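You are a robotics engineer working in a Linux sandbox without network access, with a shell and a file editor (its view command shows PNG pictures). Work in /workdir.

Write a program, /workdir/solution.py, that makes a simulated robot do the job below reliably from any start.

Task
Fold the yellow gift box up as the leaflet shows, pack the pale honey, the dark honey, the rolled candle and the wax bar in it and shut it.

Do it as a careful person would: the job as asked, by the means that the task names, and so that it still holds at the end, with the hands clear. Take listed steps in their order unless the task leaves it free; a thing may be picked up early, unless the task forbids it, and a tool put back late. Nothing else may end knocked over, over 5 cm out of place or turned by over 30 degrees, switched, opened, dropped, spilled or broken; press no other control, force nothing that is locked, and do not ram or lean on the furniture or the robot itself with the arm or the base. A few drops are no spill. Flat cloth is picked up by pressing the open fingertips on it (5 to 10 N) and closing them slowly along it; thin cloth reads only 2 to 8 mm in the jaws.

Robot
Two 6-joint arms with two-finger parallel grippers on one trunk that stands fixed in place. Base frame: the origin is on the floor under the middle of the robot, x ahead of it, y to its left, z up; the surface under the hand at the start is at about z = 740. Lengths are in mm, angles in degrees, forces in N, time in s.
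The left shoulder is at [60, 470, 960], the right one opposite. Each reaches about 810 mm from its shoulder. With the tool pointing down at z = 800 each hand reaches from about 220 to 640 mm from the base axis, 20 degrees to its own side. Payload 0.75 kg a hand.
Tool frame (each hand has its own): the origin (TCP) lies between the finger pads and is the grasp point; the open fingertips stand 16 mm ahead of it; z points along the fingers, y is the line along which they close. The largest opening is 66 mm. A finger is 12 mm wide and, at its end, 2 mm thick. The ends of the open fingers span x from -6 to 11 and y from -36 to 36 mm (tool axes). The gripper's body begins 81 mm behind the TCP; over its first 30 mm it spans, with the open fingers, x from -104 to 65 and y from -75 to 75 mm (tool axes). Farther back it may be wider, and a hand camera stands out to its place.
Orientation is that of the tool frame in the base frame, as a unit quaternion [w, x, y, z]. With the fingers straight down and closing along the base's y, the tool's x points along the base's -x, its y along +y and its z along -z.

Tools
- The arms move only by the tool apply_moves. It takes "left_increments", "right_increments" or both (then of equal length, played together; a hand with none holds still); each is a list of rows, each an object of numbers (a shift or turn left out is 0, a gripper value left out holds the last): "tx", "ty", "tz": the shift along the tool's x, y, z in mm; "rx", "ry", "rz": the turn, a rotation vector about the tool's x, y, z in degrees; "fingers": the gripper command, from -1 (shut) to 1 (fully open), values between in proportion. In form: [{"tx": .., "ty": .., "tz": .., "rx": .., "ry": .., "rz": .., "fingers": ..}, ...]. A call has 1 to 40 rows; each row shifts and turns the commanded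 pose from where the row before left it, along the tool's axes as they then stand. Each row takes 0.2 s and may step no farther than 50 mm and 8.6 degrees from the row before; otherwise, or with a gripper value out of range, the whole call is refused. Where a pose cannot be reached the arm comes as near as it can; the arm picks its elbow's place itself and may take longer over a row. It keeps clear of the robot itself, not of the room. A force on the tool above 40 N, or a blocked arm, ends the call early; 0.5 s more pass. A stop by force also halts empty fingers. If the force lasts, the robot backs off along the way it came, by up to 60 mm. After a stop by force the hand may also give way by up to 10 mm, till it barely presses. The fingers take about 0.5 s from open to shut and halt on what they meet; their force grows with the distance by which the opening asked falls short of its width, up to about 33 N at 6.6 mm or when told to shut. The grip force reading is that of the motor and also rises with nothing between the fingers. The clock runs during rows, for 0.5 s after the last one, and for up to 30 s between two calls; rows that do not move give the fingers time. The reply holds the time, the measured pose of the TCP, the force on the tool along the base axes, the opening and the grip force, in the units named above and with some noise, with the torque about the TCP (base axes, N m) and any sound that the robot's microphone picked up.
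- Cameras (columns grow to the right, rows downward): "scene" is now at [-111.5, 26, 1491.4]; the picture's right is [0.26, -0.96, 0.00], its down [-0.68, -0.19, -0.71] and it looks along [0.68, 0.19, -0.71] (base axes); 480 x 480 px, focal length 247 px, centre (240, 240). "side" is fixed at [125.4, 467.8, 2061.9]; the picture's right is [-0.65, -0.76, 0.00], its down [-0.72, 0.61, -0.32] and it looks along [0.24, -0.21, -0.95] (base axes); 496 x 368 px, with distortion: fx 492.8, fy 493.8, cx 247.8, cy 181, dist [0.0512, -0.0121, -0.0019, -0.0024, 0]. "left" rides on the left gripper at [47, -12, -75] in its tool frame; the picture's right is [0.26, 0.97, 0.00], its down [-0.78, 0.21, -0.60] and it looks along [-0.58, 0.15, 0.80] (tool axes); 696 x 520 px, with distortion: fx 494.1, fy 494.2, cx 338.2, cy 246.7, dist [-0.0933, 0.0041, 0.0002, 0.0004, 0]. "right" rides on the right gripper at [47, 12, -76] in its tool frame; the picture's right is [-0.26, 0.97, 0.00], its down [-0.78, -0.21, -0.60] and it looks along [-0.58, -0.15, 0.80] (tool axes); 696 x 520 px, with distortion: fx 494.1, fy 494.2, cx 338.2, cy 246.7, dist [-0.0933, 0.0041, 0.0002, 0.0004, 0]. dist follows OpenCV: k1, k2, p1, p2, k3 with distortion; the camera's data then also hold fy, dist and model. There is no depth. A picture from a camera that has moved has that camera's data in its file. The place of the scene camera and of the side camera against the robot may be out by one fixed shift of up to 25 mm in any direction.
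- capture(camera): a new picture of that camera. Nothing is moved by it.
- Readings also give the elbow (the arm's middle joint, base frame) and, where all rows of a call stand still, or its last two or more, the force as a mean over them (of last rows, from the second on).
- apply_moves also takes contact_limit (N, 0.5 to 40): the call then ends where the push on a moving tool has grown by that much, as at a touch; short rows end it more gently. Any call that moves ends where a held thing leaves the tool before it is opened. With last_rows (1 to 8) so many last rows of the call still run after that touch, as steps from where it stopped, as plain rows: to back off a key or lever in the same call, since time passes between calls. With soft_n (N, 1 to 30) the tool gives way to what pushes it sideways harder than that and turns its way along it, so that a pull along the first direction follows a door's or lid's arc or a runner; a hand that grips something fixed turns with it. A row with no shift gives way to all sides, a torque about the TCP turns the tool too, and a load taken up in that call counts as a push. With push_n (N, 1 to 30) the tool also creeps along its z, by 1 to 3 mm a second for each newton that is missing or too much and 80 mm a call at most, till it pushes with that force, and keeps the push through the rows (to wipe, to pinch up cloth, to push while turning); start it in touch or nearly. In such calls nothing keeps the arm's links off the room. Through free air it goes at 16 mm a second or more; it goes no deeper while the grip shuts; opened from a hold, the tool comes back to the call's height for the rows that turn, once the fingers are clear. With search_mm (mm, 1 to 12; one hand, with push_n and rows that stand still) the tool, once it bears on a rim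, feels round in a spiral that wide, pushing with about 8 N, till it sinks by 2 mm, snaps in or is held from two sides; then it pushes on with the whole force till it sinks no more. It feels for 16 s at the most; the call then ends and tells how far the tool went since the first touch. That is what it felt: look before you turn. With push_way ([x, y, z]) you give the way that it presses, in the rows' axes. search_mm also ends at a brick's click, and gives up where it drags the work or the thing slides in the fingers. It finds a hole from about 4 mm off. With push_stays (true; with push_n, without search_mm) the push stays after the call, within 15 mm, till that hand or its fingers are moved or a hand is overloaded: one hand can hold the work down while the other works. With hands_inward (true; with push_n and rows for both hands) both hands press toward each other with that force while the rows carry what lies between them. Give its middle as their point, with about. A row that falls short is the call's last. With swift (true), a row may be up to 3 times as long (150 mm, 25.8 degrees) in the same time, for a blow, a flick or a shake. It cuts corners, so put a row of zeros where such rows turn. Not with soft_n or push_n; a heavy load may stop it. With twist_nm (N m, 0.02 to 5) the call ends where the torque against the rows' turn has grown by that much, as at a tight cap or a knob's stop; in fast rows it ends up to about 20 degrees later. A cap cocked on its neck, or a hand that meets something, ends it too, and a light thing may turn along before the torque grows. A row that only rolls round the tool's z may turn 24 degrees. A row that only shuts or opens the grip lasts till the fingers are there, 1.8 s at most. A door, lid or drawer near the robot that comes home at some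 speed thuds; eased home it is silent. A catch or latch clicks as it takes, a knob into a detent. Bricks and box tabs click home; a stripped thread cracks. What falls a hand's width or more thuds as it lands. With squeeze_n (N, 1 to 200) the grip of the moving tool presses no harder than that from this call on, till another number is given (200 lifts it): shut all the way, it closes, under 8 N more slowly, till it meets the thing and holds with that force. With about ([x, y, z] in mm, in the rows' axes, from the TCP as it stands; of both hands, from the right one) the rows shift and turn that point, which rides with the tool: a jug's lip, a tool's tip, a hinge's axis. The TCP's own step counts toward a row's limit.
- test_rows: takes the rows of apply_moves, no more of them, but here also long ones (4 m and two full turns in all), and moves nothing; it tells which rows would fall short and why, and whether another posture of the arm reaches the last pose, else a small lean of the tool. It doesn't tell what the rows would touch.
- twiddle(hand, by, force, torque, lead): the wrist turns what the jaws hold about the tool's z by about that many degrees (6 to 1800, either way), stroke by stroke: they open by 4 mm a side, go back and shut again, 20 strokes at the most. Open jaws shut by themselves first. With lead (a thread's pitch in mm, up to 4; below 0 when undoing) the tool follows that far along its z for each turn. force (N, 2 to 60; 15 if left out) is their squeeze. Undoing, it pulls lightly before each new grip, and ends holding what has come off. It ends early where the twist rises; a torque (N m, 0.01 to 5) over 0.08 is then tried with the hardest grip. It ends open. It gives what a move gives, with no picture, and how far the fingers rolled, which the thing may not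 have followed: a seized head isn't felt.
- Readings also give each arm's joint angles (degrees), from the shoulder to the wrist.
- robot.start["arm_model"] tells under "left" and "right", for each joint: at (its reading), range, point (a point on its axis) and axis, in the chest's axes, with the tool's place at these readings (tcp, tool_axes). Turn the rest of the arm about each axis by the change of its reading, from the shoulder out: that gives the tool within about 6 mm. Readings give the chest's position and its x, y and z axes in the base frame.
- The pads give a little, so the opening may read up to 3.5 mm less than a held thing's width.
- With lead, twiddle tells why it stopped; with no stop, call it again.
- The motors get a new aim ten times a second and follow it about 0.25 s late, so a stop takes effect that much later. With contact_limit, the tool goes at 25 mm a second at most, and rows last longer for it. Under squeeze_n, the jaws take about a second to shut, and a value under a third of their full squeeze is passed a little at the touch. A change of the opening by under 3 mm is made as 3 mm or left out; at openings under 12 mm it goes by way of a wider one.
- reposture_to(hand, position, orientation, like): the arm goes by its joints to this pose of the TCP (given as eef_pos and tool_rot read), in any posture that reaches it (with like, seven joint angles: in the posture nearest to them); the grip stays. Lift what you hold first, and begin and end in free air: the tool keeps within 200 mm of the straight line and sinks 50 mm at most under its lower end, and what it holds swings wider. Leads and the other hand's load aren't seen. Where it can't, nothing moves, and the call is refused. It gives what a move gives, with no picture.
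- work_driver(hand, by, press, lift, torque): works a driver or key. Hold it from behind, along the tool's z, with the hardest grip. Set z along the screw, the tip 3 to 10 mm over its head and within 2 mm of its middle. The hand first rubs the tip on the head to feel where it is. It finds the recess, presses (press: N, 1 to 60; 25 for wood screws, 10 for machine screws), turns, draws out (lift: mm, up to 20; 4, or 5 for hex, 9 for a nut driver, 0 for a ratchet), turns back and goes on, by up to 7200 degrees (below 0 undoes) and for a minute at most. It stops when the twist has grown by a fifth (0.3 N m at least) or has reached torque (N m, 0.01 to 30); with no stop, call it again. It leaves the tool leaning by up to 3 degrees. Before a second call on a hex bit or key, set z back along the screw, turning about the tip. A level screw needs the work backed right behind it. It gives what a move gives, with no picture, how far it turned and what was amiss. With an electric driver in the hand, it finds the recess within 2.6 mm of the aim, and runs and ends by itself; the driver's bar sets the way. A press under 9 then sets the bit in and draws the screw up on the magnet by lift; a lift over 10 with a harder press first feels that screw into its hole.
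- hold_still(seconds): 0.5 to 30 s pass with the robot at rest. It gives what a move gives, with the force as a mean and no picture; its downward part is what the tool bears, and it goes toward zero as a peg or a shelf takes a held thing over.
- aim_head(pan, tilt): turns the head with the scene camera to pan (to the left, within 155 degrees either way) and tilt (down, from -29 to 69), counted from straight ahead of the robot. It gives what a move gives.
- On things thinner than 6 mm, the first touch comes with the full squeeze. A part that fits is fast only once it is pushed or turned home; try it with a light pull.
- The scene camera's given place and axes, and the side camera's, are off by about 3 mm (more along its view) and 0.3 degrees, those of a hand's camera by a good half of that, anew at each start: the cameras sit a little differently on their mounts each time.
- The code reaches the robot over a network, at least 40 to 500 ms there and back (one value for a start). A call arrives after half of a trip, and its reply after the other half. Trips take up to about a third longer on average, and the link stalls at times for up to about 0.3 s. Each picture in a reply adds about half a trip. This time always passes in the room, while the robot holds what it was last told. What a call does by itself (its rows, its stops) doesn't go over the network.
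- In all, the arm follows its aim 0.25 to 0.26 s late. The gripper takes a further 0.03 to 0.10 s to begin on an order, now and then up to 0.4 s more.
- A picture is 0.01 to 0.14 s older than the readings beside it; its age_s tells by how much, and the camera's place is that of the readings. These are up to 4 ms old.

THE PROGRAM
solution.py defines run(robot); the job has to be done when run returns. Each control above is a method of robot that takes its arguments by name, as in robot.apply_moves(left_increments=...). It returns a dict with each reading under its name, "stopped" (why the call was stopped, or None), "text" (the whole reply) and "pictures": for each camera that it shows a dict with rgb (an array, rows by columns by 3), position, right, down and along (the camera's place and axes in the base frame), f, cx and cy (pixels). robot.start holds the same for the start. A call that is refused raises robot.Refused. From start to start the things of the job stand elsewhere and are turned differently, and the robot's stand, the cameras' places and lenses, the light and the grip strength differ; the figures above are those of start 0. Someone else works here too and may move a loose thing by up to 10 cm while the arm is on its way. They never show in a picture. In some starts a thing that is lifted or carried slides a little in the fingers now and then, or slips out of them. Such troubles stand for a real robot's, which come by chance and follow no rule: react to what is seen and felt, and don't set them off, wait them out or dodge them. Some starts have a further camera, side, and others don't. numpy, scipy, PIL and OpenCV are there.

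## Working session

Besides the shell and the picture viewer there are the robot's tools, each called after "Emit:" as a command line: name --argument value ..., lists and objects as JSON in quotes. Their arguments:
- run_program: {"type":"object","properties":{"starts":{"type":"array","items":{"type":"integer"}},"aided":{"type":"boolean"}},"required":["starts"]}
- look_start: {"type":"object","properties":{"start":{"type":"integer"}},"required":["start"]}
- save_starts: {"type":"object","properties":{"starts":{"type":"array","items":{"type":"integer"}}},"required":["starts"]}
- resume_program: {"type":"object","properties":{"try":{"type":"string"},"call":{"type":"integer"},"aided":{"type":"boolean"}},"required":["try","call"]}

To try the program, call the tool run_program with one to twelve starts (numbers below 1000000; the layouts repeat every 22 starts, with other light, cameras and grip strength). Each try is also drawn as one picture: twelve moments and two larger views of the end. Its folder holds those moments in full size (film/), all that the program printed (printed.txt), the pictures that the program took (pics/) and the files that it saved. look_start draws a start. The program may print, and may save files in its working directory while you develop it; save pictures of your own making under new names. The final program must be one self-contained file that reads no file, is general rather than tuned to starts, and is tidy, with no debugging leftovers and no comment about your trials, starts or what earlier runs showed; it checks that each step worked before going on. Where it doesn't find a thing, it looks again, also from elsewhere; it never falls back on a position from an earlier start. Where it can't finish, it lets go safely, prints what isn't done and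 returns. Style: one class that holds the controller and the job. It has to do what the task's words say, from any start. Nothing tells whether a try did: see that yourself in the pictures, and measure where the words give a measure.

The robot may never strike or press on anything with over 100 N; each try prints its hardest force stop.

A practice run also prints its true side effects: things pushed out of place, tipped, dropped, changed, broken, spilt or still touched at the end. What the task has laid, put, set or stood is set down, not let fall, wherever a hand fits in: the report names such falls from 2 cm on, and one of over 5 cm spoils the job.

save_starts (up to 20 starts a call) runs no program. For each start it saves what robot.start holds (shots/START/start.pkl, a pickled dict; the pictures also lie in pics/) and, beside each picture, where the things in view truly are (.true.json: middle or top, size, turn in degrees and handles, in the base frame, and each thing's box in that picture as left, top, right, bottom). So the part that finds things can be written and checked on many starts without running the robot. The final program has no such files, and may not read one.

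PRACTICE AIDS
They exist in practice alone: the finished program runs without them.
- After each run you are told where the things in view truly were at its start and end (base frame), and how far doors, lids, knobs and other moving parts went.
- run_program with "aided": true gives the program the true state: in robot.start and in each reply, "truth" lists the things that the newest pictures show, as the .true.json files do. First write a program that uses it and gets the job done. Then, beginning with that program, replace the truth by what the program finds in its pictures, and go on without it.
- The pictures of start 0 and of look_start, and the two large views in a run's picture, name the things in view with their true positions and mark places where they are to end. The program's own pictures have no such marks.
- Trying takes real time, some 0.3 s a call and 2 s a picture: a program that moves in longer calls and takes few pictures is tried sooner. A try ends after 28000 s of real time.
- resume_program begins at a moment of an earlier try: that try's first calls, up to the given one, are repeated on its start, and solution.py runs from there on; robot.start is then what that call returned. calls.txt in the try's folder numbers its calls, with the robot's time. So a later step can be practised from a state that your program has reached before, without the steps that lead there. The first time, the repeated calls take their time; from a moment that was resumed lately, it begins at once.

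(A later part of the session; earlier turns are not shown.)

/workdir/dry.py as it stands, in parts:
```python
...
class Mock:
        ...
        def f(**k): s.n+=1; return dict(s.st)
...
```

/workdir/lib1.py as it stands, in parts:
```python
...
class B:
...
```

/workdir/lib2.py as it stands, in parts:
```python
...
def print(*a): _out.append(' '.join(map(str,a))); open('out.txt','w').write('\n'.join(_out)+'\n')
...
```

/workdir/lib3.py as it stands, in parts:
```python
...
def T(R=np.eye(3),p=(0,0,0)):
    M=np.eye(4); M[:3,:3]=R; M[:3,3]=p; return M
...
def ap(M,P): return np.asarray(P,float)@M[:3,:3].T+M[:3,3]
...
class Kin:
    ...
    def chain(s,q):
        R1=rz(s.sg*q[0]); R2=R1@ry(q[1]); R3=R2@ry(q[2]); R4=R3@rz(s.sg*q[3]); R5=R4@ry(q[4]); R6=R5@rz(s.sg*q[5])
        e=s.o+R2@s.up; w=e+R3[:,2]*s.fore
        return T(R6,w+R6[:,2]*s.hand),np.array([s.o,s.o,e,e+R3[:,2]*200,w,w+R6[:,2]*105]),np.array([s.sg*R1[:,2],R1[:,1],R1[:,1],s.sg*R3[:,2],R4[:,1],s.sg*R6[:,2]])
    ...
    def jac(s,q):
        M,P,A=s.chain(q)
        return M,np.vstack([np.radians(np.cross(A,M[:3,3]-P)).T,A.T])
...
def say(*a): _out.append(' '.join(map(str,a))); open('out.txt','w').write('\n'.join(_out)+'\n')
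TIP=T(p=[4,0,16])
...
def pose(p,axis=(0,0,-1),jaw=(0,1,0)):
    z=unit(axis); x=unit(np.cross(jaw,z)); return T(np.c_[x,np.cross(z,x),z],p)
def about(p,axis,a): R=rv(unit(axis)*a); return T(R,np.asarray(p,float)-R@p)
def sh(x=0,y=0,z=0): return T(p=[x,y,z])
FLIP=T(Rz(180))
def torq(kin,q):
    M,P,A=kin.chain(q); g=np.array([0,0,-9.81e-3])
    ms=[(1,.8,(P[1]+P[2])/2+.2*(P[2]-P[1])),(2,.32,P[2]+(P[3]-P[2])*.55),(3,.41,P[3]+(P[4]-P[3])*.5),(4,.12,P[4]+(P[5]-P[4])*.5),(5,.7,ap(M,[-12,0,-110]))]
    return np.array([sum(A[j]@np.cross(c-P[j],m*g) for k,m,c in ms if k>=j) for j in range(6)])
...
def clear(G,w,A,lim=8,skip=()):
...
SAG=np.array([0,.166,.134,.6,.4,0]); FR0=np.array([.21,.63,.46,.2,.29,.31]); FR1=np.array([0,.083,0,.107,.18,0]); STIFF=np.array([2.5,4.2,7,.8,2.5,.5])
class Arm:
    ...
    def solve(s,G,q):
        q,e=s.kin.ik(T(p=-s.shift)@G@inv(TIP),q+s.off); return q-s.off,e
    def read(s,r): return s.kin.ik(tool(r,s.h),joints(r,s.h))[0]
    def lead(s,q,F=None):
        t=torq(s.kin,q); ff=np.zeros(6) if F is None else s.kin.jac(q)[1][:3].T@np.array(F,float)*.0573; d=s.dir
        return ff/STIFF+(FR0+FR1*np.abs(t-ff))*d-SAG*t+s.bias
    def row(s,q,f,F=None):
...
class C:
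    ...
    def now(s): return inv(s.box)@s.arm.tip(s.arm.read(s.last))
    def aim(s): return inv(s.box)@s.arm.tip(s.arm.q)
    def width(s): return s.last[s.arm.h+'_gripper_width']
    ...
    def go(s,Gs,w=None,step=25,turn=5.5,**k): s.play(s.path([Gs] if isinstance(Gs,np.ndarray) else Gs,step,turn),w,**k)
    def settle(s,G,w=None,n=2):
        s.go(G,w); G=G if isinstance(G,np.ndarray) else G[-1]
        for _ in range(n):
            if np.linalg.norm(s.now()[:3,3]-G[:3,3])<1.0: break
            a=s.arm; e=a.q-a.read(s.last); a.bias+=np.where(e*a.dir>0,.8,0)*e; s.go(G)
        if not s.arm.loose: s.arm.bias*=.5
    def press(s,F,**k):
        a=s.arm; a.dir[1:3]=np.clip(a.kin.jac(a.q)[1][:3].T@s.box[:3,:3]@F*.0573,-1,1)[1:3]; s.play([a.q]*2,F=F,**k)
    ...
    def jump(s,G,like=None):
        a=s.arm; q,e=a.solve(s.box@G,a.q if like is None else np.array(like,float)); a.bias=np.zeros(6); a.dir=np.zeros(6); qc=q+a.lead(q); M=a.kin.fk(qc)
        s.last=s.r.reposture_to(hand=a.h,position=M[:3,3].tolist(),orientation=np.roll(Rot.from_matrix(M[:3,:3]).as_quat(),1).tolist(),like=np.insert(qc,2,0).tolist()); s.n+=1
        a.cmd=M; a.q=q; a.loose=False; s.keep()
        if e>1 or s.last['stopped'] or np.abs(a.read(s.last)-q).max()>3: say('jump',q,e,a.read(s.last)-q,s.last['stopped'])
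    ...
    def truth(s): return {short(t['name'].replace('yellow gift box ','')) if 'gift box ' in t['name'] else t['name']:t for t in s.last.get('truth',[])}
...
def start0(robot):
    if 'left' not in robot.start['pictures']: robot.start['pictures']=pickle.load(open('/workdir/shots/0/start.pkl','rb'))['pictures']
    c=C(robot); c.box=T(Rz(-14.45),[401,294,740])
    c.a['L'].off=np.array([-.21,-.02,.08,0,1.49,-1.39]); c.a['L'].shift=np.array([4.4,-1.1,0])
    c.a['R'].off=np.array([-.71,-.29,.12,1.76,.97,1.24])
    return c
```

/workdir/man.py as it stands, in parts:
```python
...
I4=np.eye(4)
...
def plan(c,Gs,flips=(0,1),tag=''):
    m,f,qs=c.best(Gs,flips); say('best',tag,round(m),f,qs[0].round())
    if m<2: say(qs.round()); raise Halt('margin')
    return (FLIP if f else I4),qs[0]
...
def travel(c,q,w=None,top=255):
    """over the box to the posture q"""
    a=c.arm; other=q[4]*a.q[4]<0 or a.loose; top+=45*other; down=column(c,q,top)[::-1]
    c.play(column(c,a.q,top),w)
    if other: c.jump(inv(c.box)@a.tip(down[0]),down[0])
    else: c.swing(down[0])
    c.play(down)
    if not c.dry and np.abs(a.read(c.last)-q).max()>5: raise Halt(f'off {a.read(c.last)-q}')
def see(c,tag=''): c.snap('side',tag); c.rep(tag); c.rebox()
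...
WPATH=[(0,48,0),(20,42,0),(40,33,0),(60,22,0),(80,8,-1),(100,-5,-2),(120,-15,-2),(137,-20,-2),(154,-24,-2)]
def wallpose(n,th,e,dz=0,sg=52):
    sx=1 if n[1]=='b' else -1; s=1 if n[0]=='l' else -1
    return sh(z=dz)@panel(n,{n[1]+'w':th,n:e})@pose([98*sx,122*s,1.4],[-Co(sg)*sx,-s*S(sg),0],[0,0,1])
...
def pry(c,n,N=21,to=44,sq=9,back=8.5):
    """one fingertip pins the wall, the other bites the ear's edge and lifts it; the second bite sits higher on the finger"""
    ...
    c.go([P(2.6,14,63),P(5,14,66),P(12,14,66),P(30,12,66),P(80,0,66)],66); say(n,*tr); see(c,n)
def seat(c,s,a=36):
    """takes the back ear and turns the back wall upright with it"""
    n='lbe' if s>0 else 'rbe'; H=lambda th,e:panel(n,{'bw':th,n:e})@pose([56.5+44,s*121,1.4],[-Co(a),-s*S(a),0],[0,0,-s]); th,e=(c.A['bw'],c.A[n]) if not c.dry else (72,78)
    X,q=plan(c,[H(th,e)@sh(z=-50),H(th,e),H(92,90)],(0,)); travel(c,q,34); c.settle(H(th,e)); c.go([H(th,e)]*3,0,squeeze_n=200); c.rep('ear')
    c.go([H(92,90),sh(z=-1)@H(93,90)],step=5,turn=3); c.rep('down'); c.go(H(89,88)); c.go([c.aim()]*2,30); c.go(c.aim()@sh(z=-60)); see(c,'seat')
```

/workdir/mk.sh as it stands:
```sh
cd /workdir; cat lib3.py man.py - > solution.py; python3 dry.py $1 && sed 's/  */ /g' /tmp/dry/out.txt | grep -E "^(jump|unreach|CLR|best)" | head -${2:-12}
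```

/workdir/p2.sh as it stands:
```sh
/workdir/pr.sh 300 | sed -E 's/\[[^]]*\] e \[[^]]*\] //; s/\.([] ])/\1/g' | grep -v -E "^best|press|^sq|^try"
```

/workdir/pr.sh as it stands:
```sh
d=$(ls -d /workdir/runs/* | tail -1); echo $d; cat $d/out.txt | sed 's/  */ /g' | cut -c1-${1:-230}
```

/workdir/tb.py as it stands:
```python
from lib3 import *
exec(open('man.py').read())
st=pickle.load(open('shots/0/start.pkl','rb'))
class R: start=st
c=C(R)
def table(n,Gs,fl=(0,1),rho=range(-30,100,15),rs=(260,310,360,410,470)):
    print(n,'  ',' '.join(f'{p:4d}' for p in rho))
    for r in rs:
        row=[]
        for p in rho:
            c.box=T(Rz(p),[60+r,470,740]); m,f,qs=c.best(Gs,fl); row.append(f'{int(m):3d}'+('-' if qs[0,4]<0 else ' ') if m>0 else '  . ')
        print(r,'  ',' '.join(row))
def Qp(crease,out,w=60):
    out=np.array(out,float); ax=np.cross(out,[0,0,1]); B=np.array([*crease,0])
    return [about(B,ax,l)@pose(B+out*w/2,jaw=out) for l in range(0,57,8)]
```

Emit:
resume_program --try "060_start0" --call 1 --aided true

```text
start 0: the program ran to its end; ended at 85 s after 61 calls; force stops 0; side effects: none; picture: runs/069_start0/film.png
truly, at the start (base frame, mm): yellow gift box middle [401.0, 294.0, 741.0], turned -104.0 degrees; pale honey middle [479.0, -148.0, 767.0], turned 146.0 degrees; yellow gift box inside top [405.0, 293.0, 743.0], turned -104.0 degrees; dark honey middle [413.0, -103.0, 767.0], turned 146.0 degrees; rolled candle middle [536.0, -65.0, 765.0], turned 146.0 degrees; wax bar middle [469.0, -20.0, 758.0], turned -124.0 degrees; yellow gift box right outer wall middle [370.0, 173.0, 741.0], turned to -0.0 degrees (shut 90.0, open 0.0); yellow gift box right front ear middle [288.0, 204.0, 741.0],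 turned to -0.0 degrees (shut 90.0, open 0.0); honey gift fittings board middle [474.0, -84.0, 744.0], turned 146.0 degrees; yellow gift box right wall top middle [361.0, 139.0, 741.0], turned to 0.0 degrees (shut 90.0, open 0.0); yellow gift box front wall middle [316.0, 316.0, 741.0], turned to 0.0 degrees (shut 90.0, open 0.0); yellow gift box right back ear middle [456.0, 161.0, 741.0], turned to 0.0 degrees (shut 90.0, open 0.0); yellow gift box right inner wall middle [353.0, 106.0, 741.0], turned to 0.0 degrees (shut 90.0, open 0.0); yellow gift box back wall middle [486.0, 272.0, 741.0], turned to -0.0 degrees (shut 90.0, open 0.0); yellow gift box left front ear middle [345.0, 427.0, 741.0], turned to -0.0 degrees (shut 90.0, open 0.0); yellow gift box left outer wall middle [432.0, 415.0, 741.0], turned to -0.0 degrees (shut 90.0, open 0.0)
truly, at the end (base frame, mm): yellow gift box middle [403.0, 288.0, 742.0], turned -101.0 degrees; pale honey middle [479.0, -148.0, 767.0], turned 146.0 degrees; yellow gift box inside top [407.0, 287.0, 743.0], turned -101.0 degrees; dark honey middle [413.0, -103.0, 767.0], turned 146.0 degrees; rolled candle middle [536.0, -65.0, 765.0], turned 146.0 degrees; wax bar middle [469.0, -20.0, 758.0], turned -124.0 degrees; yellow gift box left front ear middle [340.0, 418.0, 742.0], turned to 0.1 degrees (shut 90.0, open 0.0); yellow gift box left outer wall middle [427.0, 411.0, 742.0], turned to 0.0 degrees (shut 90.0, open 0.0); yellow gift box left wall top middle [433.0, 445.0, 742.0], turned to -0.0 degrees (shut 90.0, open 0.0); yellow gift box left inner wall middle [440.0, 479.0, 742.0], turned to -0.0 degrees (shut 90.0, open 0.0); yellow gift box front wall middle [317.0, 305.0, 742.0], turned to 0.0 degrees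 (shut 90.0, open 0.0); yellow gift box left back ear middle [510.0, 384.0, 742.0], turned to 0.0 degrees (shut 90.0, open 0.0); yellow gift box back wall middle [489.0, 271.0, 742.0], turned to -0.0 degrees (shut 90.0, open 0.0); yellow gift box right front ear middle [295.0, 192.0, 742.0], turned to 0.0 degrees (shut 90.0, open 0.0); yellow gift box left lid wing middle [594.0, 358.0, 742.0], turned to 0.0 degrees (shut 90.0, open 0.0); yellow gift box right outer wall middle [379.0, 165.0, 742.0], turned to -0.0 degrees (shut 90.0, open 0.0)
truly, parts that move: yellow gift box right outer wall turns from 90 (shut) to 0 (open) degrees: -0 at the start, -0 to -0 on the way, -0 at the end; yellow gift box right front ear turns from 90 (shut) to 0 (open) degrees: -0 at the start, -0 to -0 on the way, 0 at the end; yellow gift box right wall top turns from 90 (shut) to 0 (open) degrees: 0 at the start, 0 to 0 on the way, 0 at the end; yellow gift box front wall turns from 90 (shut) to 0 (open) degrees: 0 at the start, -0.1 to 0 on the way, 0 at the end; yellow gift box right back ear turns from 90 (shut) to 0 (open) degrees: 0 at the start, 0 to 0 on the way, 0 at the end; yellow gift box right inner wall turns from 90 (shut) to 0 (open) degrees: 0 at the start, 0 to 0 on the way, 0 at the end; yellow gift box back wall turns from 90 (shut) to 0 (open) degrees: -0 at the start, -0 to 0.1 on the way, -0 at the end; yellow gift box left front ear turns from 90 (shut) to 0 (open) degrees: -0 at the start, -0.3 to 12.1 on the way, 0.1 at the end
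```

```bash
cd /workdir && ./p2.sh
```

```text
/workdir/runs/069_start0
lfe -2.4 21 9 0 w65.7 g0 F[ 2 2 21] A147,-0.6 B81,2.3 | 0 w63.2 g6 F[ 1 3 24] A145,-0.6 B82,2.2 | 4 w60.3 g9 F[ 3 1 15] A142,4.2 B82,2.5 | 10 w59.9 g8 F[ 5 3 12] A141,10.7 B82,3.0 | -0 w52.6 g0 F[-11 -0 36] A140,2.0 B88,4.3 |
16 F [ 5 1 -6] w 66.1 g 0 box [1 3 2] 0 0 
lfe -3.5 21 9 -0 w65.9 g0 F[ 6 -0 29] A146,-0.6 B81,3.4 | -0 w55.3 g5 F[ 4 11 20] A146,-0.2 B91,2.7 | 0 w52.9 g0 F[ 7 6 10] A141,4.3 B88,2.5 | 0 w53.1 g0 F[6 4 8] A139,9.9 B87,3.0 | 0 w53.5 g0 F[-9 -2 28] A140,-0.6 B86,2.5 |
31 F [ 6 2 -6] w 66.1 g 0 box [-1 -4 2] 0 0 
lfe -2.4 21 5 0 w65.9 g0 F[ 7 0 28] A147,-0.8 B81,2.2 | 0 w60.8 g6 F[ 3 2 27] A142,-0.3 B81,2.4 | 5 w60.8 g6 F[ 6 2 12] A142,4.1 B82,2.5 | 12 w60.5 g5 F[ 7 1 10] A141,10.8 B81,2.8 | -0 w59.2 g6 F[-5 -1 21] A141,-0.0 B82,2.5 |
46 F [-1 0 -7] w 66.1 g 0 box [-1 -0 2] 0 0 
lfe -2.4 26 14 0 w66.1 g0 F[ 1 0 23] A147,-0.5 B81,2.4 | 0 w61.0 g12 F[-0 1 32] A142,-0.4 B81,2.2 | 5 w60.8 g11 F[ 1 1 23] A142,4.2 B81,2.6 | 10 w55.1 g2 F[1 0 7] A139,10.6 B85,3.0 | -0 w55.4 g4 F[-5 0 31] A140,-0.1 B85,2.3 |
61 F [ 6 1 -5] w 66.1 g 0 box [ 4 -5 2] 0 0 
```

```bash
cd /workdir && python3 - <<'E'
s=open('man.py').read()
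a=s.index("def pry"); b=s.index("def seat")
s=s[:a]+'''def pry(c,n,N=22,to=47,sq=5.5,back=8.5,l0=-1.7):
    """one fingertip pins the wall, the other bites the ear's edge and lifts it"""
    sx=1 if n[1]=='b' else -1; s=1 if n[0]=='l' else -1; w=52.7+back
    P=lambda z,l,u:about([0,s*(88-back),z],[s,0,0],l)@pose([85*sx,s*(90-back+u/2),z])
    X,q=plan(c,[P(70,0,66)]+[P(2,l,61) for l in range(0,to,5)],(0,)); travel(c,q,66,110 if c.A.get('bw',0)<20 else 200); c.settle(P(8,l0,66)); c.go(P(2.8,l0,66),step=2); c.press([0,0,-N+3]); tr=[]
    def do(K,w,N=N):
        c.go([P(2.5,l,u) for l,u in K],w,F=[0,0,-N],squeeze_n=sq); f=c.box[:3,:3].T@c.last['left_force']; G=c.now(); u=c.width(); A,B=ap(G,[[0,s*u/2,0],[0,-s*u/2,0]])
        tr.append(f"{c.truth().get(n,{}).get('now',0):.0f} w{u} g{c.last['left_grasp_force']:.0f} F{f.round()} A{s*A[1]:.0f},{A[2]:.1f} B{s*B[1]:.0f},{B[2]:.1f} |")
    do([(l0,u) for u in(64,62,w,w,w)],w-8,N-3); do([(l,w-l*l/400) for l in np.r_[0,np.linspace(2,to,13)]],[w-6,w-8,w-12]); do([(l,w-l*l/400) for l in np.linspace(to,16,7)],[w-6,w],N-8)
    c.go([P(2.6,14,63),P(5,14,66),P(12,14,66),P(30,12,66),P(80,0,66)],66,squeeze_n=200); say(n,*tr); see(c,n)
'''+s[b:]
open('man.py','w').write(s)
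E
./mk.sh <<'E'
def job(robot):
    c=start0(robot); c.jump(c.aim())
    for n in('lfe','rfe','rbe','lbe'): pry(c,n)
E
```

```text
dry ok 52
best 27 0 [ 9. 6. 132. 0. 40. -4.]
best 27 0 [ 49. 15. 119. 0. 44. 36.]
best 24 0 [38. 38. 78. 0. 62. 25.]
best 23 0 [11. 31. 91. 0. 56. -2.]
```

Emit:
resume_program --try "060_start0" --call 1 --aided true

```text
start 0: the program ran to its end; ended at 94 s after 49 calls; force stops 0; side effects: none; picture: runs/070_start0/film.png
truly, at the start (base frame, mm): yellow gift box middle [401.0, 294.0, 741.0], turned -104.0 degrees; pale honey middle [479.0, -148.0, 767.0], turned 146.0 degrees; yellow gift box inside top [405.0, 293.0, 743.0], turned -104.0 degrees; dark honey middle [413.0, -103.0, 767.0], turned 146.0 degrees; rolled candle middle [536.0, -65.0, 765.0], turned 146.0 degrees; wax bar middle [469.0, -20.0, 758.0], turned -124.0 degrees; yellow gift box right outer wall middle [370.0, 173.0, 741.0], turned to -0.0 degrees (shut 90.0, open 0.0); yellow gift box right front ear middle [288.0, 204.0, 741.0], turned to -0.0 degrees (shut 90.0, open 0.0); honey gift fittings board middle [474.0, -84.0, 744.0], turned 146.0 degrees; yellow gift box right wall top middle [361.0, 139.0, 741.0], turned to 0.0 degrees (shut 90.0, open 0.0); yellow gift box front wall middle [316.0, 316.0, 741.0], turned to 0.0 degrees (shut 90.0, open 0.0); yellow gift box right back ear middle [456.0, 161.0, 741.0], turned to 0.0 degrees (shut 90.0, open 0.0); yellow gift box right inner wall middle [353.0, 106.0, 741.0], turned to 0.0 degrees (shut 90.0, open 0.0); yellow gift box back wall middle [486.0, 272.0, 741.0], turned to -0.0 degrees (shut 90.0, open 0.0); yellow gift box left front ear middle [345.0, 427.0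, 741.0], turned to -0.0 degrees (shut 90.0, open 0.0); yellow gift box left outer wall middle [432.0, 415.0, 741.0], turned to -0.0 degrees (shut 90.0, open 0.0)
truly, at the end (base frame, mm): yellow gift box middle [401.0, 301.0, 742.0], turned -105.0 degrees; pale honey middle [479.0, -148.0, 767.0], turned 146.0 degrees; yellow gift box inside top [405.0, 300.0, 743.0], turned -105.0 degrees; dark honey middle [413.0, -103.0, 767.0], turned 146.0 degrees; rolled candle middle [536.0, -65.0, 765.0], turned 146.0 degrees; wax bar middle [469.0, -20.0, 758.0], turned -124.0 degrees; yellow gift box left back ear middle [514.0, 390.0, 743.0], turned to 4.3 degrees (shut 90.0, open 0.0); yellow gift box left lid wing middle [597.0, 359.0, 742.0], turned to 0.1 degrees (shut 90.0, open 0.0); yellow gift box left outer wall middle [432.0, 422.0, 742.0], turned to 0.0 degrees (shut 90.0, open 0.0); yellow gift box left wall top middle [441.0, 456.0, 742.0], turned to -0.0 degrees (shut 90.0, open 0.0); yellow gift box back wall middle [486.0, 279.0, 741.0], turned to -0.0 degrees (shut 90.0, open 0.0); yellow gift box left inner wall middle [450.0, 489.0, 742.0], turned to -0.0 degrees (shut 90.0, open 0.0); yellow gift box lid middle [570.0, 257.0, 742.0], turned to 0.0 degrees (shut 90.0, open 0.0); yellow gift box left front ear middle [346.0, 433.0, 748.0], turned to 15.2 degrees (shut 90.0, open 0.0); yellow gift box tuck flap middle [650.0, 236.0, 742.0], turned to -0.0 degrees (shut 90.0, open 0.0); yellow gift box front wall middle [316.0, 323.0, 742.0], turned to -0.0 degrees (shut 90.0, open 0.0)
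truly, parts that move: yellow gift box right outer wall turns from 90 (shut) to 0 (open) degrees: -0 at the start, -0 to 0.1 on the way, 0.1 at the end; yellow gift box right front ear turns from 90 (shut) to 0 (open) degrees: -0 at the start, -0 to 1.7 on the way, 1.7 at the end; yellow gift box right wall top turns from 90 (shut) to 0 (open) degrees: 0 at the start, 0 to 0 on the way, 0 at the end; yellow gift box front wall turns from 90 (shut) to 0 (open) degrees: 0 at the start, 0 to 0 on the way, -0 at the end; yellow gift box right back ear turns from 90 (shut) to 0 (open) degrees: 0 at the start, 0 to 54.5 on the way, 23.9 at the end; yellow gift box right inner wall turns from 90 (shut) to 0 (open) degrees: 0 at the start, 0 to 0 on the way, 0 at the end; yellow gift box back wall turns from 90 (shut) to 0 (open) degrees: -0 at the start, -0 to -0 on the way, -0 at the end; yellow gift box left front ear turns from 90 (shut) to 0 (open) degrees: -0 at the start, -0 to 15.2 on the way, 15.2 at the end
```

```bash
cd /workdir && ./p2.sh
```

```text
/workdir/runs/070_start0
lfe 0 w60.3 g7 F[ 1 2 20] A142,0.3 B82,2.4 | 15 w50.6 g0 F[ 1 4 11] A116,40.2 B81,3.5 | 15 w61.7 g0 F[ 5 0 11] A141,20.2 B82,3.2 |
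14 lfe F [-0 -0 -6] w 65.7 g 0 box [-0 1 2] 0 0 lfe=15
rfe 0 w61.6 g5 F[ 5 -5 24] A143,0.3 B81,2.4 | 2 w48.4 g0 F[ 6 -3 12] A115,38.9 B82,3.8 | 2 w62.1 g0 F[-4 2 3] A140,20.6 B80,3.5 |
25 rfe F [ 0 0 -5] w 66.1 g 0 box [0 3 2] 0 0 rfe=2
rbe 0 w59.8 g7 F[-3 -0 18] A141,0.3 B82,2.4 | 54 w53.5 g3 F[ 6 -5 19] A119,42.4 B82,3.6 | 24 w61.7 g0 F[-6 -0 7] A143,19.8 B83,3.0 |
36 rbe F [-0 0 -5] w 65.7 g 0 box [-0 3 2] 0 0 rbe=24
lbe 0 w61.2 g5 F[-1 1 21] A143,0.2 B82,2.1 | 4 w50.4 g0 F[-1 2 18] A117,39.3 B82,3.1 | 4 w59.8 g0 F[ 7 -0 11] A140,19.3 B82,2.9 |
49 lbe F [-1 -0 -5] w 65.7 g 0 box [-1 -0 2] 0 0 lbe=4
```

```bash
cd /workdir && python3 - <<'E'
s=open('man.py').read()
s=s.replace("sq=5.5,back=8.5,l0=-1.7","sq=8,back=8.5,l0=-1.8,H=8").replace("def do(K,w,N=N):","def do(K,w,N=N,H=H):").replace("c.go([P(2.5,l,u) for l,u in K],w,F=[0,0,-N]","c.go([sh(y=-s*max(l,0)*.06)@P(2.5,l,u) for l,u in K],w,F=[0,-s*H,-N]")
s=s.replace("w-8,N-3);","w-8,N-3,5);").replace("[w-6,w],N-8)","[w-6,w],N-8,0)").replace("c.go([P(2.6,14,63),P(5,14,66),P(12,14,66),P(30,12,66),P(80,0,66)],66","c.go([P(2.6,14,63),P(5,14,66),P(12,14,66),P(30,12,66),P(80,0,66)],66")
open('man.py','w').write(s)
E
./mk.sh <<'E' | head -1
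def job(robot):
    c=start0(robot); c.jump(c.aim())
    for n in('lfe','rfe','rbe','lbe'): pry(c,n)
E
```

```text
dry ok 52
```

Emit:
resume_program --try "060_start0" --call 1 --aided true

```text
start 0: the program ran to its end; ended at 94 s after 49 calls; force stops 0; side effects: none; picture: runs/071_start0/film.png
truly, at the start (base frame, mm): yellow gift box middle [401.0, 294.0, 741.0], turned -104.0 degrees; pale honey middle [479.0, -148.0, 767.0], turned 146.0 degrees; yellow gift box inside top [405.0, 293.0, 743.0], turned -104.0 degrees; dark honey middle [413.0, -103.0, 767.0], turned 146.0 degrees; rolled candle middle [536.0, -65.0, 765.0], turned 146.0 degrees; wax bar middle [469.0, -20.0, 758.0], turned -124.0 degrees; yellow gift box right outer wall middle [370.0, 173.0, 741.0], turned to -0.0 degrees (shut 90.0, open 0.0); yellow gift box right front ear middle [288.0, 204.0, 741.0], turned to -0.0 degrees (shut 90.0, open 0.0); honey gift fittings board middle [474.0, -84.0, 744.0], turned 146.0 degrees; yellow gift box right wall top middle [361.0, 139.0, 741.0], turned to 0.0 degrees (shut 90.0, open 0.0); yellow gift box front wall middle [316.0, 316.0, 741.0], turned to 0.0 degrees (shut 90.0, open 0.0); yellow gift box right back ear middle [456.0, 161.0, 741.0], turned to 0.0 degrees (shut 90.0, open 0.0); yellow gift box right inner wall middle [353.0, 106.0, 741.0], turned to 0.0 degrees (shut 90.0, open 0.0); yellow gift box back wall middle [486.0, 272.0, 741.0], turned to -0.0 degrees (shut 90.0, open 0.0); yellow gift box left front ear middle [345.0, 427.0, 741.0], turned to -0.0 degrees (shut 90.0, open 0.0); yellow gift box left outer wall middle [432.0, 415.0, 741.0], turned to -0.0 degrees (shut 90.0, open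 0.0)
truly, at the end (base frame, mm): yellow gift box middle [405.0, 300.0, 742.0], turned -104.0 degrees; pale honey middle [479.0, -148.0, 767.0], turned 146.0 degrees; yellow gift box inside top [409.0, 299.0, 743.0], turned -104.0 degrees; dark honey middle [413.0, -103.0, 767.0], turned 146.0 degrees; rolled candle middle [536.0, -65.0, 765.0], turned 146.0 degrees; wax bar middle [469.0, -20.0, 758.0], turned -124.0 degrees; yellow gift box left back ear middle [518.0, 389.0, 742.0], turned to 0.1 degrees (shut 90.0, open 0.0); yellow gift box left lid wing middle [601.0, 358.0, 742.0], turned to 0.1 degrees (shut 90.0, open 0.0); yellow gift box left outer wall middle [436.0, 421.0, 742.0], turned to 0.0 degrees (shut 90.0, open 0.0); yellow gift box left wall top middle [445.0, 454.0, 742.0], turned to -0.0 degrees (shut 90.0, open 0.0); yellow gift box left inner wall middle [454.0, 488.0, 742.0], turned to -0.0 degrees (shut 90.0, open 0.0); yellow gift box back wall middle [491.0, 278.0, 742.0], turned to -0.0 degrees (shut 90.0, open 0.0); yellow gift box lid middle [574.0, 256.0, 742.0], turned to 0.0 degrees (shut 90.0, open 0.0); yellow gift box left front ear middle [350.0, 433.0, 742.0], turned to 0.1 degrees (shut 90.0, open 0.0); yellow gift box tuck flap middle [654.0, 236.0, 742.0], turned to 0.0 degrees (shut 90.0, open 0.0); yellow gift box front wall middle [320.0, 321.0, 742.0], turned to 0.0 degrees (shut 90.0, open 0.0)
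truly, parts that move: yellow gift box right outer wall turns from 90 (shut) to 0 (open) degrees: -0 at the start, -0 to 0.1 on the way, 0.1 at the end; yellow gift box right front ear turns from 90 (shut) to 0 (open) degrees: -0 at the start, -0 to 6.7 on the way, 6.7 at the end; yellow gift box right wall top turns from 90 (shut) to 0 (open) degrees: 0 at the start, 0 to 0 on the way, 0 at the end; yellow gift box front wall turns from 90 (shut) to 0 (open) degrees: 0 at the start, 0 to 0 on the way, 0 at the end; yellow gift box right back ear turns from 90 (shut) to 0 (open) degrees: 0 at the start, 0 to 50.6 on the way, 20.7 at the end; yellow gift box right inner wall turns from 90 (shut) to 0 (open) degrees: 0 at the start, 0 to 0 on the way, 0 at the end; yellow gift box back wall turns from 90 (shut) to 0 (open) degrees: -0 at the start, -0 to -0 on the way, -0 at the end; yellow gift box left front ear turns from 90 (shut) to 0 (open) degrees: -0 at the start, -0 to 0.1 on the way, 0.1 at the end
```

```bash
cd /workdir && ./p2.sh
```

```text
/workdir/runs/071_start0
lfe -0 w60.1 g9 F[ 2 6 27] A142,0.2 B82,2.4 | 0 w50.4 g0 F[-2 8 14] A111,40.2 B76,3.6 | 0 w60.3 g0 F[ 2 -6 12] A134,19.1 B76,2.8 |
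12 lfe F [-0 -1 -7] w 66.1 g 0 box [ 0 -2 2] 0 0 
rfe -0 w60.3 g9 F[ 5 -11 24] A142,0.0 B82,2.2 | 7 w50.0 g0 F[ 6 -5 16] A110,39.6 B76,3.4 | 7 w61.9 g0 F[-6 5 9] A137,20.2 B78,3.2 |
23 rfe F [ 1 1 -5] w 65.9 g 0 box [0 3 2] 0 0 rfe=7
rbe 0 w60.8 g9 F[ 7 -10 20] A141,0.1 B80,2.3 | 51 w51.1 g4 F[ 2 -8 21] A109,41.0 B74,4.0 | 21 w61.9 g0 F[-10 4 11] A135,19.4 B76,3.0 |
36 rbe F [ 0 1 -5] w 65.9 g 0 box [ 2 15 2] 0 0 rbe=21
lbe 0 w60.8 g9 F[ 3 7 23] A143,-0.0 B82,2.2 | 0 w47.7 g0 F[-2 7 18] A105,37.7 B72,3.5 | 0 w62.3 g0 F[ 3 -4 13] A133,19.1 B72,2.9 |
49 lbe F [ 0 -1 -5] w 66.1 g 0 box [ -0 -10 2] 1 0 
```

```bash
cd /workdir && python3 - <<'E'
s=open('man.py').read()
s=s.replace("sq=8,back=8.5,l0=-1.8,H=8","sq=6.5,back=8.5,l0=-2,H=3").replace("sh(y=-s*max(l,0)*.06)@","").replace("w-8,N-3,5);","46,N-3,2);").replace("[w-6,w-8,w-12])","46)").replace("[w-6,w],N-8,0)","60,N-8,0)")
open('man.py','w').write(s)
E
./mk.sh <<'E' | head -1
def job(robot):
    c=start0(robot); c.jump(c.aim())
    for n in('lfe','rfe','rbe','lbe'): pry(c,n)
E
```

```text
dry ok 52
```

Emit:
resume_program --try "060_start0" --call 1 --aided true

```text
start 0: the program ran to its end; ended at 96 s after 51 calls; force stops 0; side effects: none; picture: runs/072_start0/film.png
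truly, at the start (base frame, mm): yellow gift box middle [401.0, 294.0, 741.0], turned -104.0 degrees; pale honey middle [479.0, -148.0, 767.0], turned 146.0 degrees; yellow gift box inside top [405.0, 293.0, 743.0], turned -104.0 degrees; dark honey middle [413.0, -103.0, 767.0], turned 146.0 degrees; rolled candle middle [536.0, -65.0, 765.0], turned 146.0 degrees; wax bar middle [469.0, -20.0, 758.0], turned -124.0 degrees; yellow gift box right outer wall middle [370.0, 173.0, 741.0], turned to -0.0 degrees (shut 90.0, open 0.0); yellow gift box right front ear middle [288.0, 204.0, 741.0], turned to -0.0 degrees (shut 90.0, open 0.0); honey gift fittings board middle [474.0, -84.0, 744.0], turned 146.0 degrees; yellow gift box right wall top middle [361.0, 139.0, 741.0], turned to 0.0 degrees (shut 90.0, open 0.0); yellow gift box front wall middle [316.0, 316.0, 741.0], turned to 0.0 degrees (shut 90.0, open 0.0); yellow gift box right back ear middle [456.0, 161.0, 741.0], turned to 0.0 degrees (shut 90.0, open 0.0); yellow gift box right inner wall middle [353.0, 106.0, 741.0], turned to 0.0 degrees (shut 90.0, open 0.0); yellow gift box back wall middle [486.0, 272.0, 741.0], turned to -0.0 degrees (shut 90.0, open 0.0); yellow gift box left front ear middle [345.0, 427.0, 741.0], turned to -0.0 degrees (shut 90.0, open 0.0); yellow gift box left outer wall middle [432.0, 415.0, 741.0], turned to -0.0 degrees (shut 90.0, open 0.0)
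truly, at the end (base frame, mm): yellow gift box middle [401.0, 297.0, 742.0], turned -105.0 degrees; pale honey middle [479.0, -148.0, 767.0], turned 146.0 degrees; yellow gift box inside top [405.0, 296.0, 743.0], turned -105.0 degrees; dark honey middle [413.0, -103.0, 767.0], turned 146.0 degrees; rolled candle middle [536.0, -65.0, 765.0], turned 146.0 degrees; wax bar middle [469.0, -20.0, 758.0], turned -124.0 degrees; yellow gift box left back ear middle [514.0, 384.0, 749.0], turned to 16.6 degrees (shut 90.0, open 0.0); yellow gift box left lid wing middle [597.0, 352.0, 742.0], turned to 0.2 degrees (shut 90.0, open 0.0); yellow gift box left outer wall middle [434.0, 417.0, 742.0], turned to 0.0 degrees (shut 90.0, open 0.0); yellow gift box left wall top middle [443.0, 451.0, 742.0], turned to -0.0 degrees (shut 90.0, open 0.0); yellow gift box left inner wall middle [452.0, 484.0, 742.0], turned to 0.0 degrees (shut 90.0, open 0.0); yellow gift box back wall middle [486.0, 274.0, 742.0], turned to -0.0 degrees (shut 90.0, open 0.0); yellow gift box lid middle [569.0, 251.0, 741.0], turned to 0.0 degrees (shut 90.0, open 0.0); yellow gift box left front ear middle [348.0, 431.0, 742.0], turned to 0.1 degrees (shut 90.0, open 0.0); yellow gift box tuck flap middle [649.0, 229.0, 741.0], turned to -0.0 degrees (shut 90.0, open 0.0); yellow gift box front wall middle [316.0, 320.0, 741.0], turned to 0.0 degrees (shut 90.0, open 0.0)
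truly, parts that move: yellow gift box right outer wall turns from 90 (shut) to 0 (open) degrees: -0 at the start, -0 to -0 on the way, 0 at the end; yellow gift box right front ear turns from 90 (shut) to 0 (open) degrees: -0 at the start, -0 to 7.6 on the way, 7.6 at the end; yellow gift box right wall top turns from 90 (shut) to 0 (open) degrees: 0 at the start, 0 to 0 on the way, -0 at the end; yellow gift box front wall turns from 90 (shut) to 0 (open) degrees: 0 at the start, 0 to 0 on the way, 0 at the end; yellow gift box right back ear turns from 90 (shut) to 0 (open) degrees: 0 at the start, 0 to 49.5 on the way, 20.7 at the end; yellow gift box right inner wall turns from 90 (shut) to 0 (open) degrees: 0 at the start, 0 to 0 on the way, 0 at the end; yellow gift box back wall turns from 90 (shut) to 0 (open) degrees: -0 at the start, -0 to -0 on the way, -0 at the end; yellow gift box left front ear turns from 90 (shut) to 0 (open) degrees: -0 at the start, -0 to 0.1 on the way, 0.1 at the end
```

```bash
cd /workdir && ./p2.sh
```

```text
/workdir/runs/072_start0
lfe 0 w61.6 g4 F[-0 3 26] A142,-0.1 B80,2.2 | 0 w44.3 g0 F[-0 5 9] A113,35.7 B83,3.6 | 0 w59.4 g0 F[ 4 2 10] A140,20.0 B83,3.3 |
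14 lfe F [-0 -0 -6] w 66.1 g 0 box [ 0 -0 2] 0 0 
rfe 0 w60.1 g7 F[ 4 -8 23] A142,-0.0 B82,2.1 | 8 w47.2 g0 F[ 4 -3 13] A113,37.9 B80,3.6 | 8 w59.9 g0 F[-4 2 8] A138,19.4 B81,3.0 |
25 rfe F [ 1 -1 -5] w 66.1 g 0 box [-0 2 2] -1 0 rfe=8
rbe 0 w59.9 g9 F[ 8 -6 20] A141,-0.2 B81,2.3 | 50 w50.8 g4 F[ 5 -6 18] A116,40.2 B81,3.5 | 21 w59.6 g0 F[-10 3 8] A139,19.3 B82,3.1 |
38 rbe F [ 0 0 -5] w 65.5 g 0 box [0 8 2] 0 0 rbe=21
lbe 0 w60.8 g7 F[ 2 3 20] A143,-0.6 B82,2.2 | 17 w47.5 g0 F[-2 7 16] A115,37.9 B82,3.6 | 17 w59.8 g0 F[8 1 8] A140,19.7 B82,3.2 |
51 lbe F [ 2 -0 -5] w 65.9 g 0 box [-1 -6 2] 0 0 lbe=17
```

```bash
cd /workdir && python3 - <<'E'
s=open('lib3.py').read()
s=s.replace("""        t=torq(s.kin,q); ff=np.zeros(6) if F is None else s.kin.jac(q)[1][:3].T@np.array(F,float)*.0573; d=s.dir
        return ff/STIFF+(FR0+FR1*np.abs(t-ff))*d-SAG*t+s.bias""","""        t=torq(s.kin,q); d=(FR0+FR1*np.abs(t))*s.dir
        if F is not None:
            M,P,A=s.kin.chain(q); Jp=np.radians(np.cross(A,(M@TIP)[:3,3]-P)).T; give=Jp.T*.0573/STIFF[:,None]
            d=d+give@(np.array(F,float)-np.linalg.solve(Jp@give,Jp@d))
        return d-SAG*t+s.bias""")
open('lib3.py','w').write(s)
s=open('man.py').read()
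s=s.replace("def pry(c,n,N=22","def pry(c,n,N=23")
open('man.py','w').write(s)
E
./mk.sh <<'E' | head -1
def job(robot):
    c=start0(robot); c.jump(c.aim())
    for n in('lfe','rfe','rbe','lbe'): pry(c,n)
E
```

```text
dry ok 52
```

Emit:
resume_program --try "060_start0" --call 1 --aided true

```text
start 0: the program ran to its end; ended at 93 s after 49 calls; force stops 0; side effects: none; picture: runs/073_start0/film.png
truly, at the start (base frame, mm): yellow gift box middle [401.0, 294.0, 741.0], turned -104.0 degrees; pale honey middle [479.0, -148.0, 767.0], turned 146.0 degrees; yellow gift box inside top [405.0, 293.0, 743.0], turned -104.0 degrees; dark honey middle [413.0, -103.0, 767.0], turned 146.0 degrees; rolled candle middle [536.0, -65.0, 765.0], turned 146.0 degrees; wax bar middle [469.0, -20.0, 758.0], turned -124.0 degrees; yellow gift box right outer wall middle [370.0, 173.0, 741.0], turned to -0.0 degrees (shut 90.0, open 0.0); yellow gift box right front ear middle [288.0, 204.0, 741.0], turned to -0.0 degrees (shut 90.0, open 0.0); honey gift fittings board middle [474.0, -84.0, 744.0], turned 146.0 degrees; yellow gift box right wall top middle [361.0, 139.0, 741.0], turned to 0.0 degrees (shut 90.0, open 0.0); yellow gift box front wall middle [316.0, 316.0, 741.0], turned to 0.0 degrees (shut 90.0, open 0.0); yellow gift box right back ear middle [456.0, 161.0, 741.0], turned to 0.0 degrees (shut 90.0, open 0.0); yellow gift box right inner wall middle [353.0, 106.0, 741.0], turned to 0.0 degrees (shut 90.0, open 0.0); yellow gift box back wall middle [486.0, 272.0, 741.0], turned to -0.0 degrees (shut 90.0, open 0.0); yellow gift box left front ear middle [345.0, 427.0, 741.0], turned to -0.0 degrees (shut 90.0, open 0.0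); yellow gift box left outer wall middle [432.0, 415.0, 741.0], turned to -0.0 degrees (shut 90.0, open 0.0)
truly, at the end (base frame, mm): yellow gift box middle [399.0, 293.0, 742.0], turned -103.0 degrees; pale honey middle [479.0, -148.0, 767.0], turned 146.0 degrees; yellow gift box inside top [403.0, 292.0, 743.0], turned -103.0 degrees; dark honey middle [413.0, -103.0, 767.0], turned 146.0 degrees; rolled candle middle [536.0, -65.0, 765.0], turned 146.0 degrees; wax bar middle [469.0, -20.0, 758.0], turned -124.0 degrees; yellow gift box left back ear middle [509.0, 384.0, 750.0], turned to 19.1 degrees (shut 90.0, open 0.0); yellow gift box left lid wing middle [593.0, 356.0, 742.0], turned to 0.1 degrees (shut 90.0, open 0.0); yellow gift box left outer wall middle [428.0, 415.0, 742.0], turned to 0.0 degrees (shut 90.0, open 0.0); yellow gift box left wall top middle [436.0, 449.0, 742.0], turned to 0.0 degrees (shut 90.0, open 0.0); yellow gift box back wall middle [485.0, 273.0, 742.0], turned to -0.0 degrees (shut 90.0, open 0.0); yellow gift box left inner wall middle [443.0, 482.0, 742.0], turned to 0.0 degrees (shut 90.0, open 0.0); yellow gift box lid middle [569.0, 254.0, 742.0], turned to 0.0 degrees (shut 90.0, open 0.0); yellow gift box left front ear middle [341.0, 425.0, 746.0], turned to 9.7 degrees (shut 90.0, open 0.0); yellow gift box tuck flap middle [650.0, 235.0, 742.0], turned to -0.0 degrees (shut 90.0, open 0.0); yellow gift box front wall middle [314.0, 313.0, 741.0], turned to 0.0 degrees (shut 90.0, open 0.0)
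truly, parts that move: yellow gift box right outer wall turns from 90 (shut) to 0 (open) degrees: -0 at the start, -0 to -0 on the way, 0 at the end; yellow gift box right front ear turns from 90 (shut) to 0 (open) degrees: -0 at the start, -0 to 57.3 on the way, 19.2 at the end; yellow gift box right wall top turns from 90 (shut) to 0 (open) degrees: 0 at the start, 0 to 0 on the way, -0 at the end; yellow gift box front wall turns from 90 (shut) to 0 (open) degrees: 0 at the start, 0 to 0 on the way, 0 at the end; yellow gift box right back ear turns from 90 (shut) to 0 (open) degrees: 0 at the start, 0 to 58.4 on the way, 19.4 at the end; yellow gift box right inner wall turns from 90 (shut) to 0 (open) degrees: 0 at the start, 0 to 0 on the way, 0 at the end; yellow gift box back wall turns from 90 (shut) to 0 (open) degrees: -0 at the start, -0 to -0 on the way, -0 at the end; yellow gift box left front ear turns from 90 (shut) to 0 (open) degrees: -0 at the start, -0 to 9.7 on the way, 9.7 at the end
```

```bash
cd /workdir && ./p2.sh
```

```text
/workdir/runs/073_start0
lfe 0 w60.1 g9 F[-2 3 20] A142,-0.0 B82,2.2 | 10 w44.8 g0 F[-2 6 10] A113,36.2 B82,3.8 | 10 w59.0 g0 F[-2 -1 20] A139,19.0 B82,2.7 |
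12 lfe F [-0 -1 -7] w 65.9 g 0 box [ 0 -1 2] 1 0 lfe=10
rfe 0 w61.0 g5 F[ 2 -6 20] A143,0.1 B82,2.2 | 57 w55.1 g5 F[ 3 -6 16] A119,44.1 B81,3.7 | 18 w59.6 g0 F[-2 1 11] A137,19.0 B80,2.9 |
23 rfe F [-0 0 -4] w 66.1 g 0 box [-0 2 2] 0 0 rfe=19
rbe 0 w61.9 g6 F[ 1 -3 17] A142,-0.5 B81,2.2 | 58 w56.0 g5 F[ 1 -6 18] A118,44.5 B80,3.7 | 19 w59.2 g0 F[-5 1 8] A137,19.0 B80,3.0 |
36 rbe F [ 1 1 -5] w 66.1 g 0 box [-1 -0 2] 0 0 rbe=19
lbe 0 w61.0 g7 F[ 1 4 16] A143,-0.2 B82,2.5 | 57 w55.1 g5 F[-2 8 19] A118,43.9 B80,3.7 | 18 w59.2 g0 F[ 1 -1 16] A138,18.5 B80,2.8 |
49 lbe F [ 2 0 -5] w 66.1 g 0 box [-1 -2 2] 0 0 lbe=19
```

```bash
cd /workdir && cat > t18.py <<'E'
from tb import *
for sg in(52,62,70):
  for f in(0,1):
    X=FLIP if f else I4; print(sg,f,[ (p[0],clear(wallpose('lfe',*p,sg=sg)@X,3,dict(bw=86,fw=p[0],lfe=p[1]),lim=6,skip=('lfe',))) for p in WPATH if clear(wallpose('lfe',*p,sg=sg)@X,3,dict(bw=86,fw=p[0],lfe=p[1]),lim=6,skip=('lfe',))])
E
python3 t18.py
```

```text
52 0 [(137, {'mount/llw': -1}), (154, {'mount/llw': -1})]
52 1 []
62 0 []
62 1 [(80, {'mount/table': -8}), (100, {'mount/table': -11}), (120, {'mount/table': 0})]
70 0 []
70 1 [(60, {'mount/table': -4}), (80, {'mount/table': -26}), (100, {'mount/table': -29}), (120, {'mount/table': -16}), (137, {'mount/table': 1})]
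```

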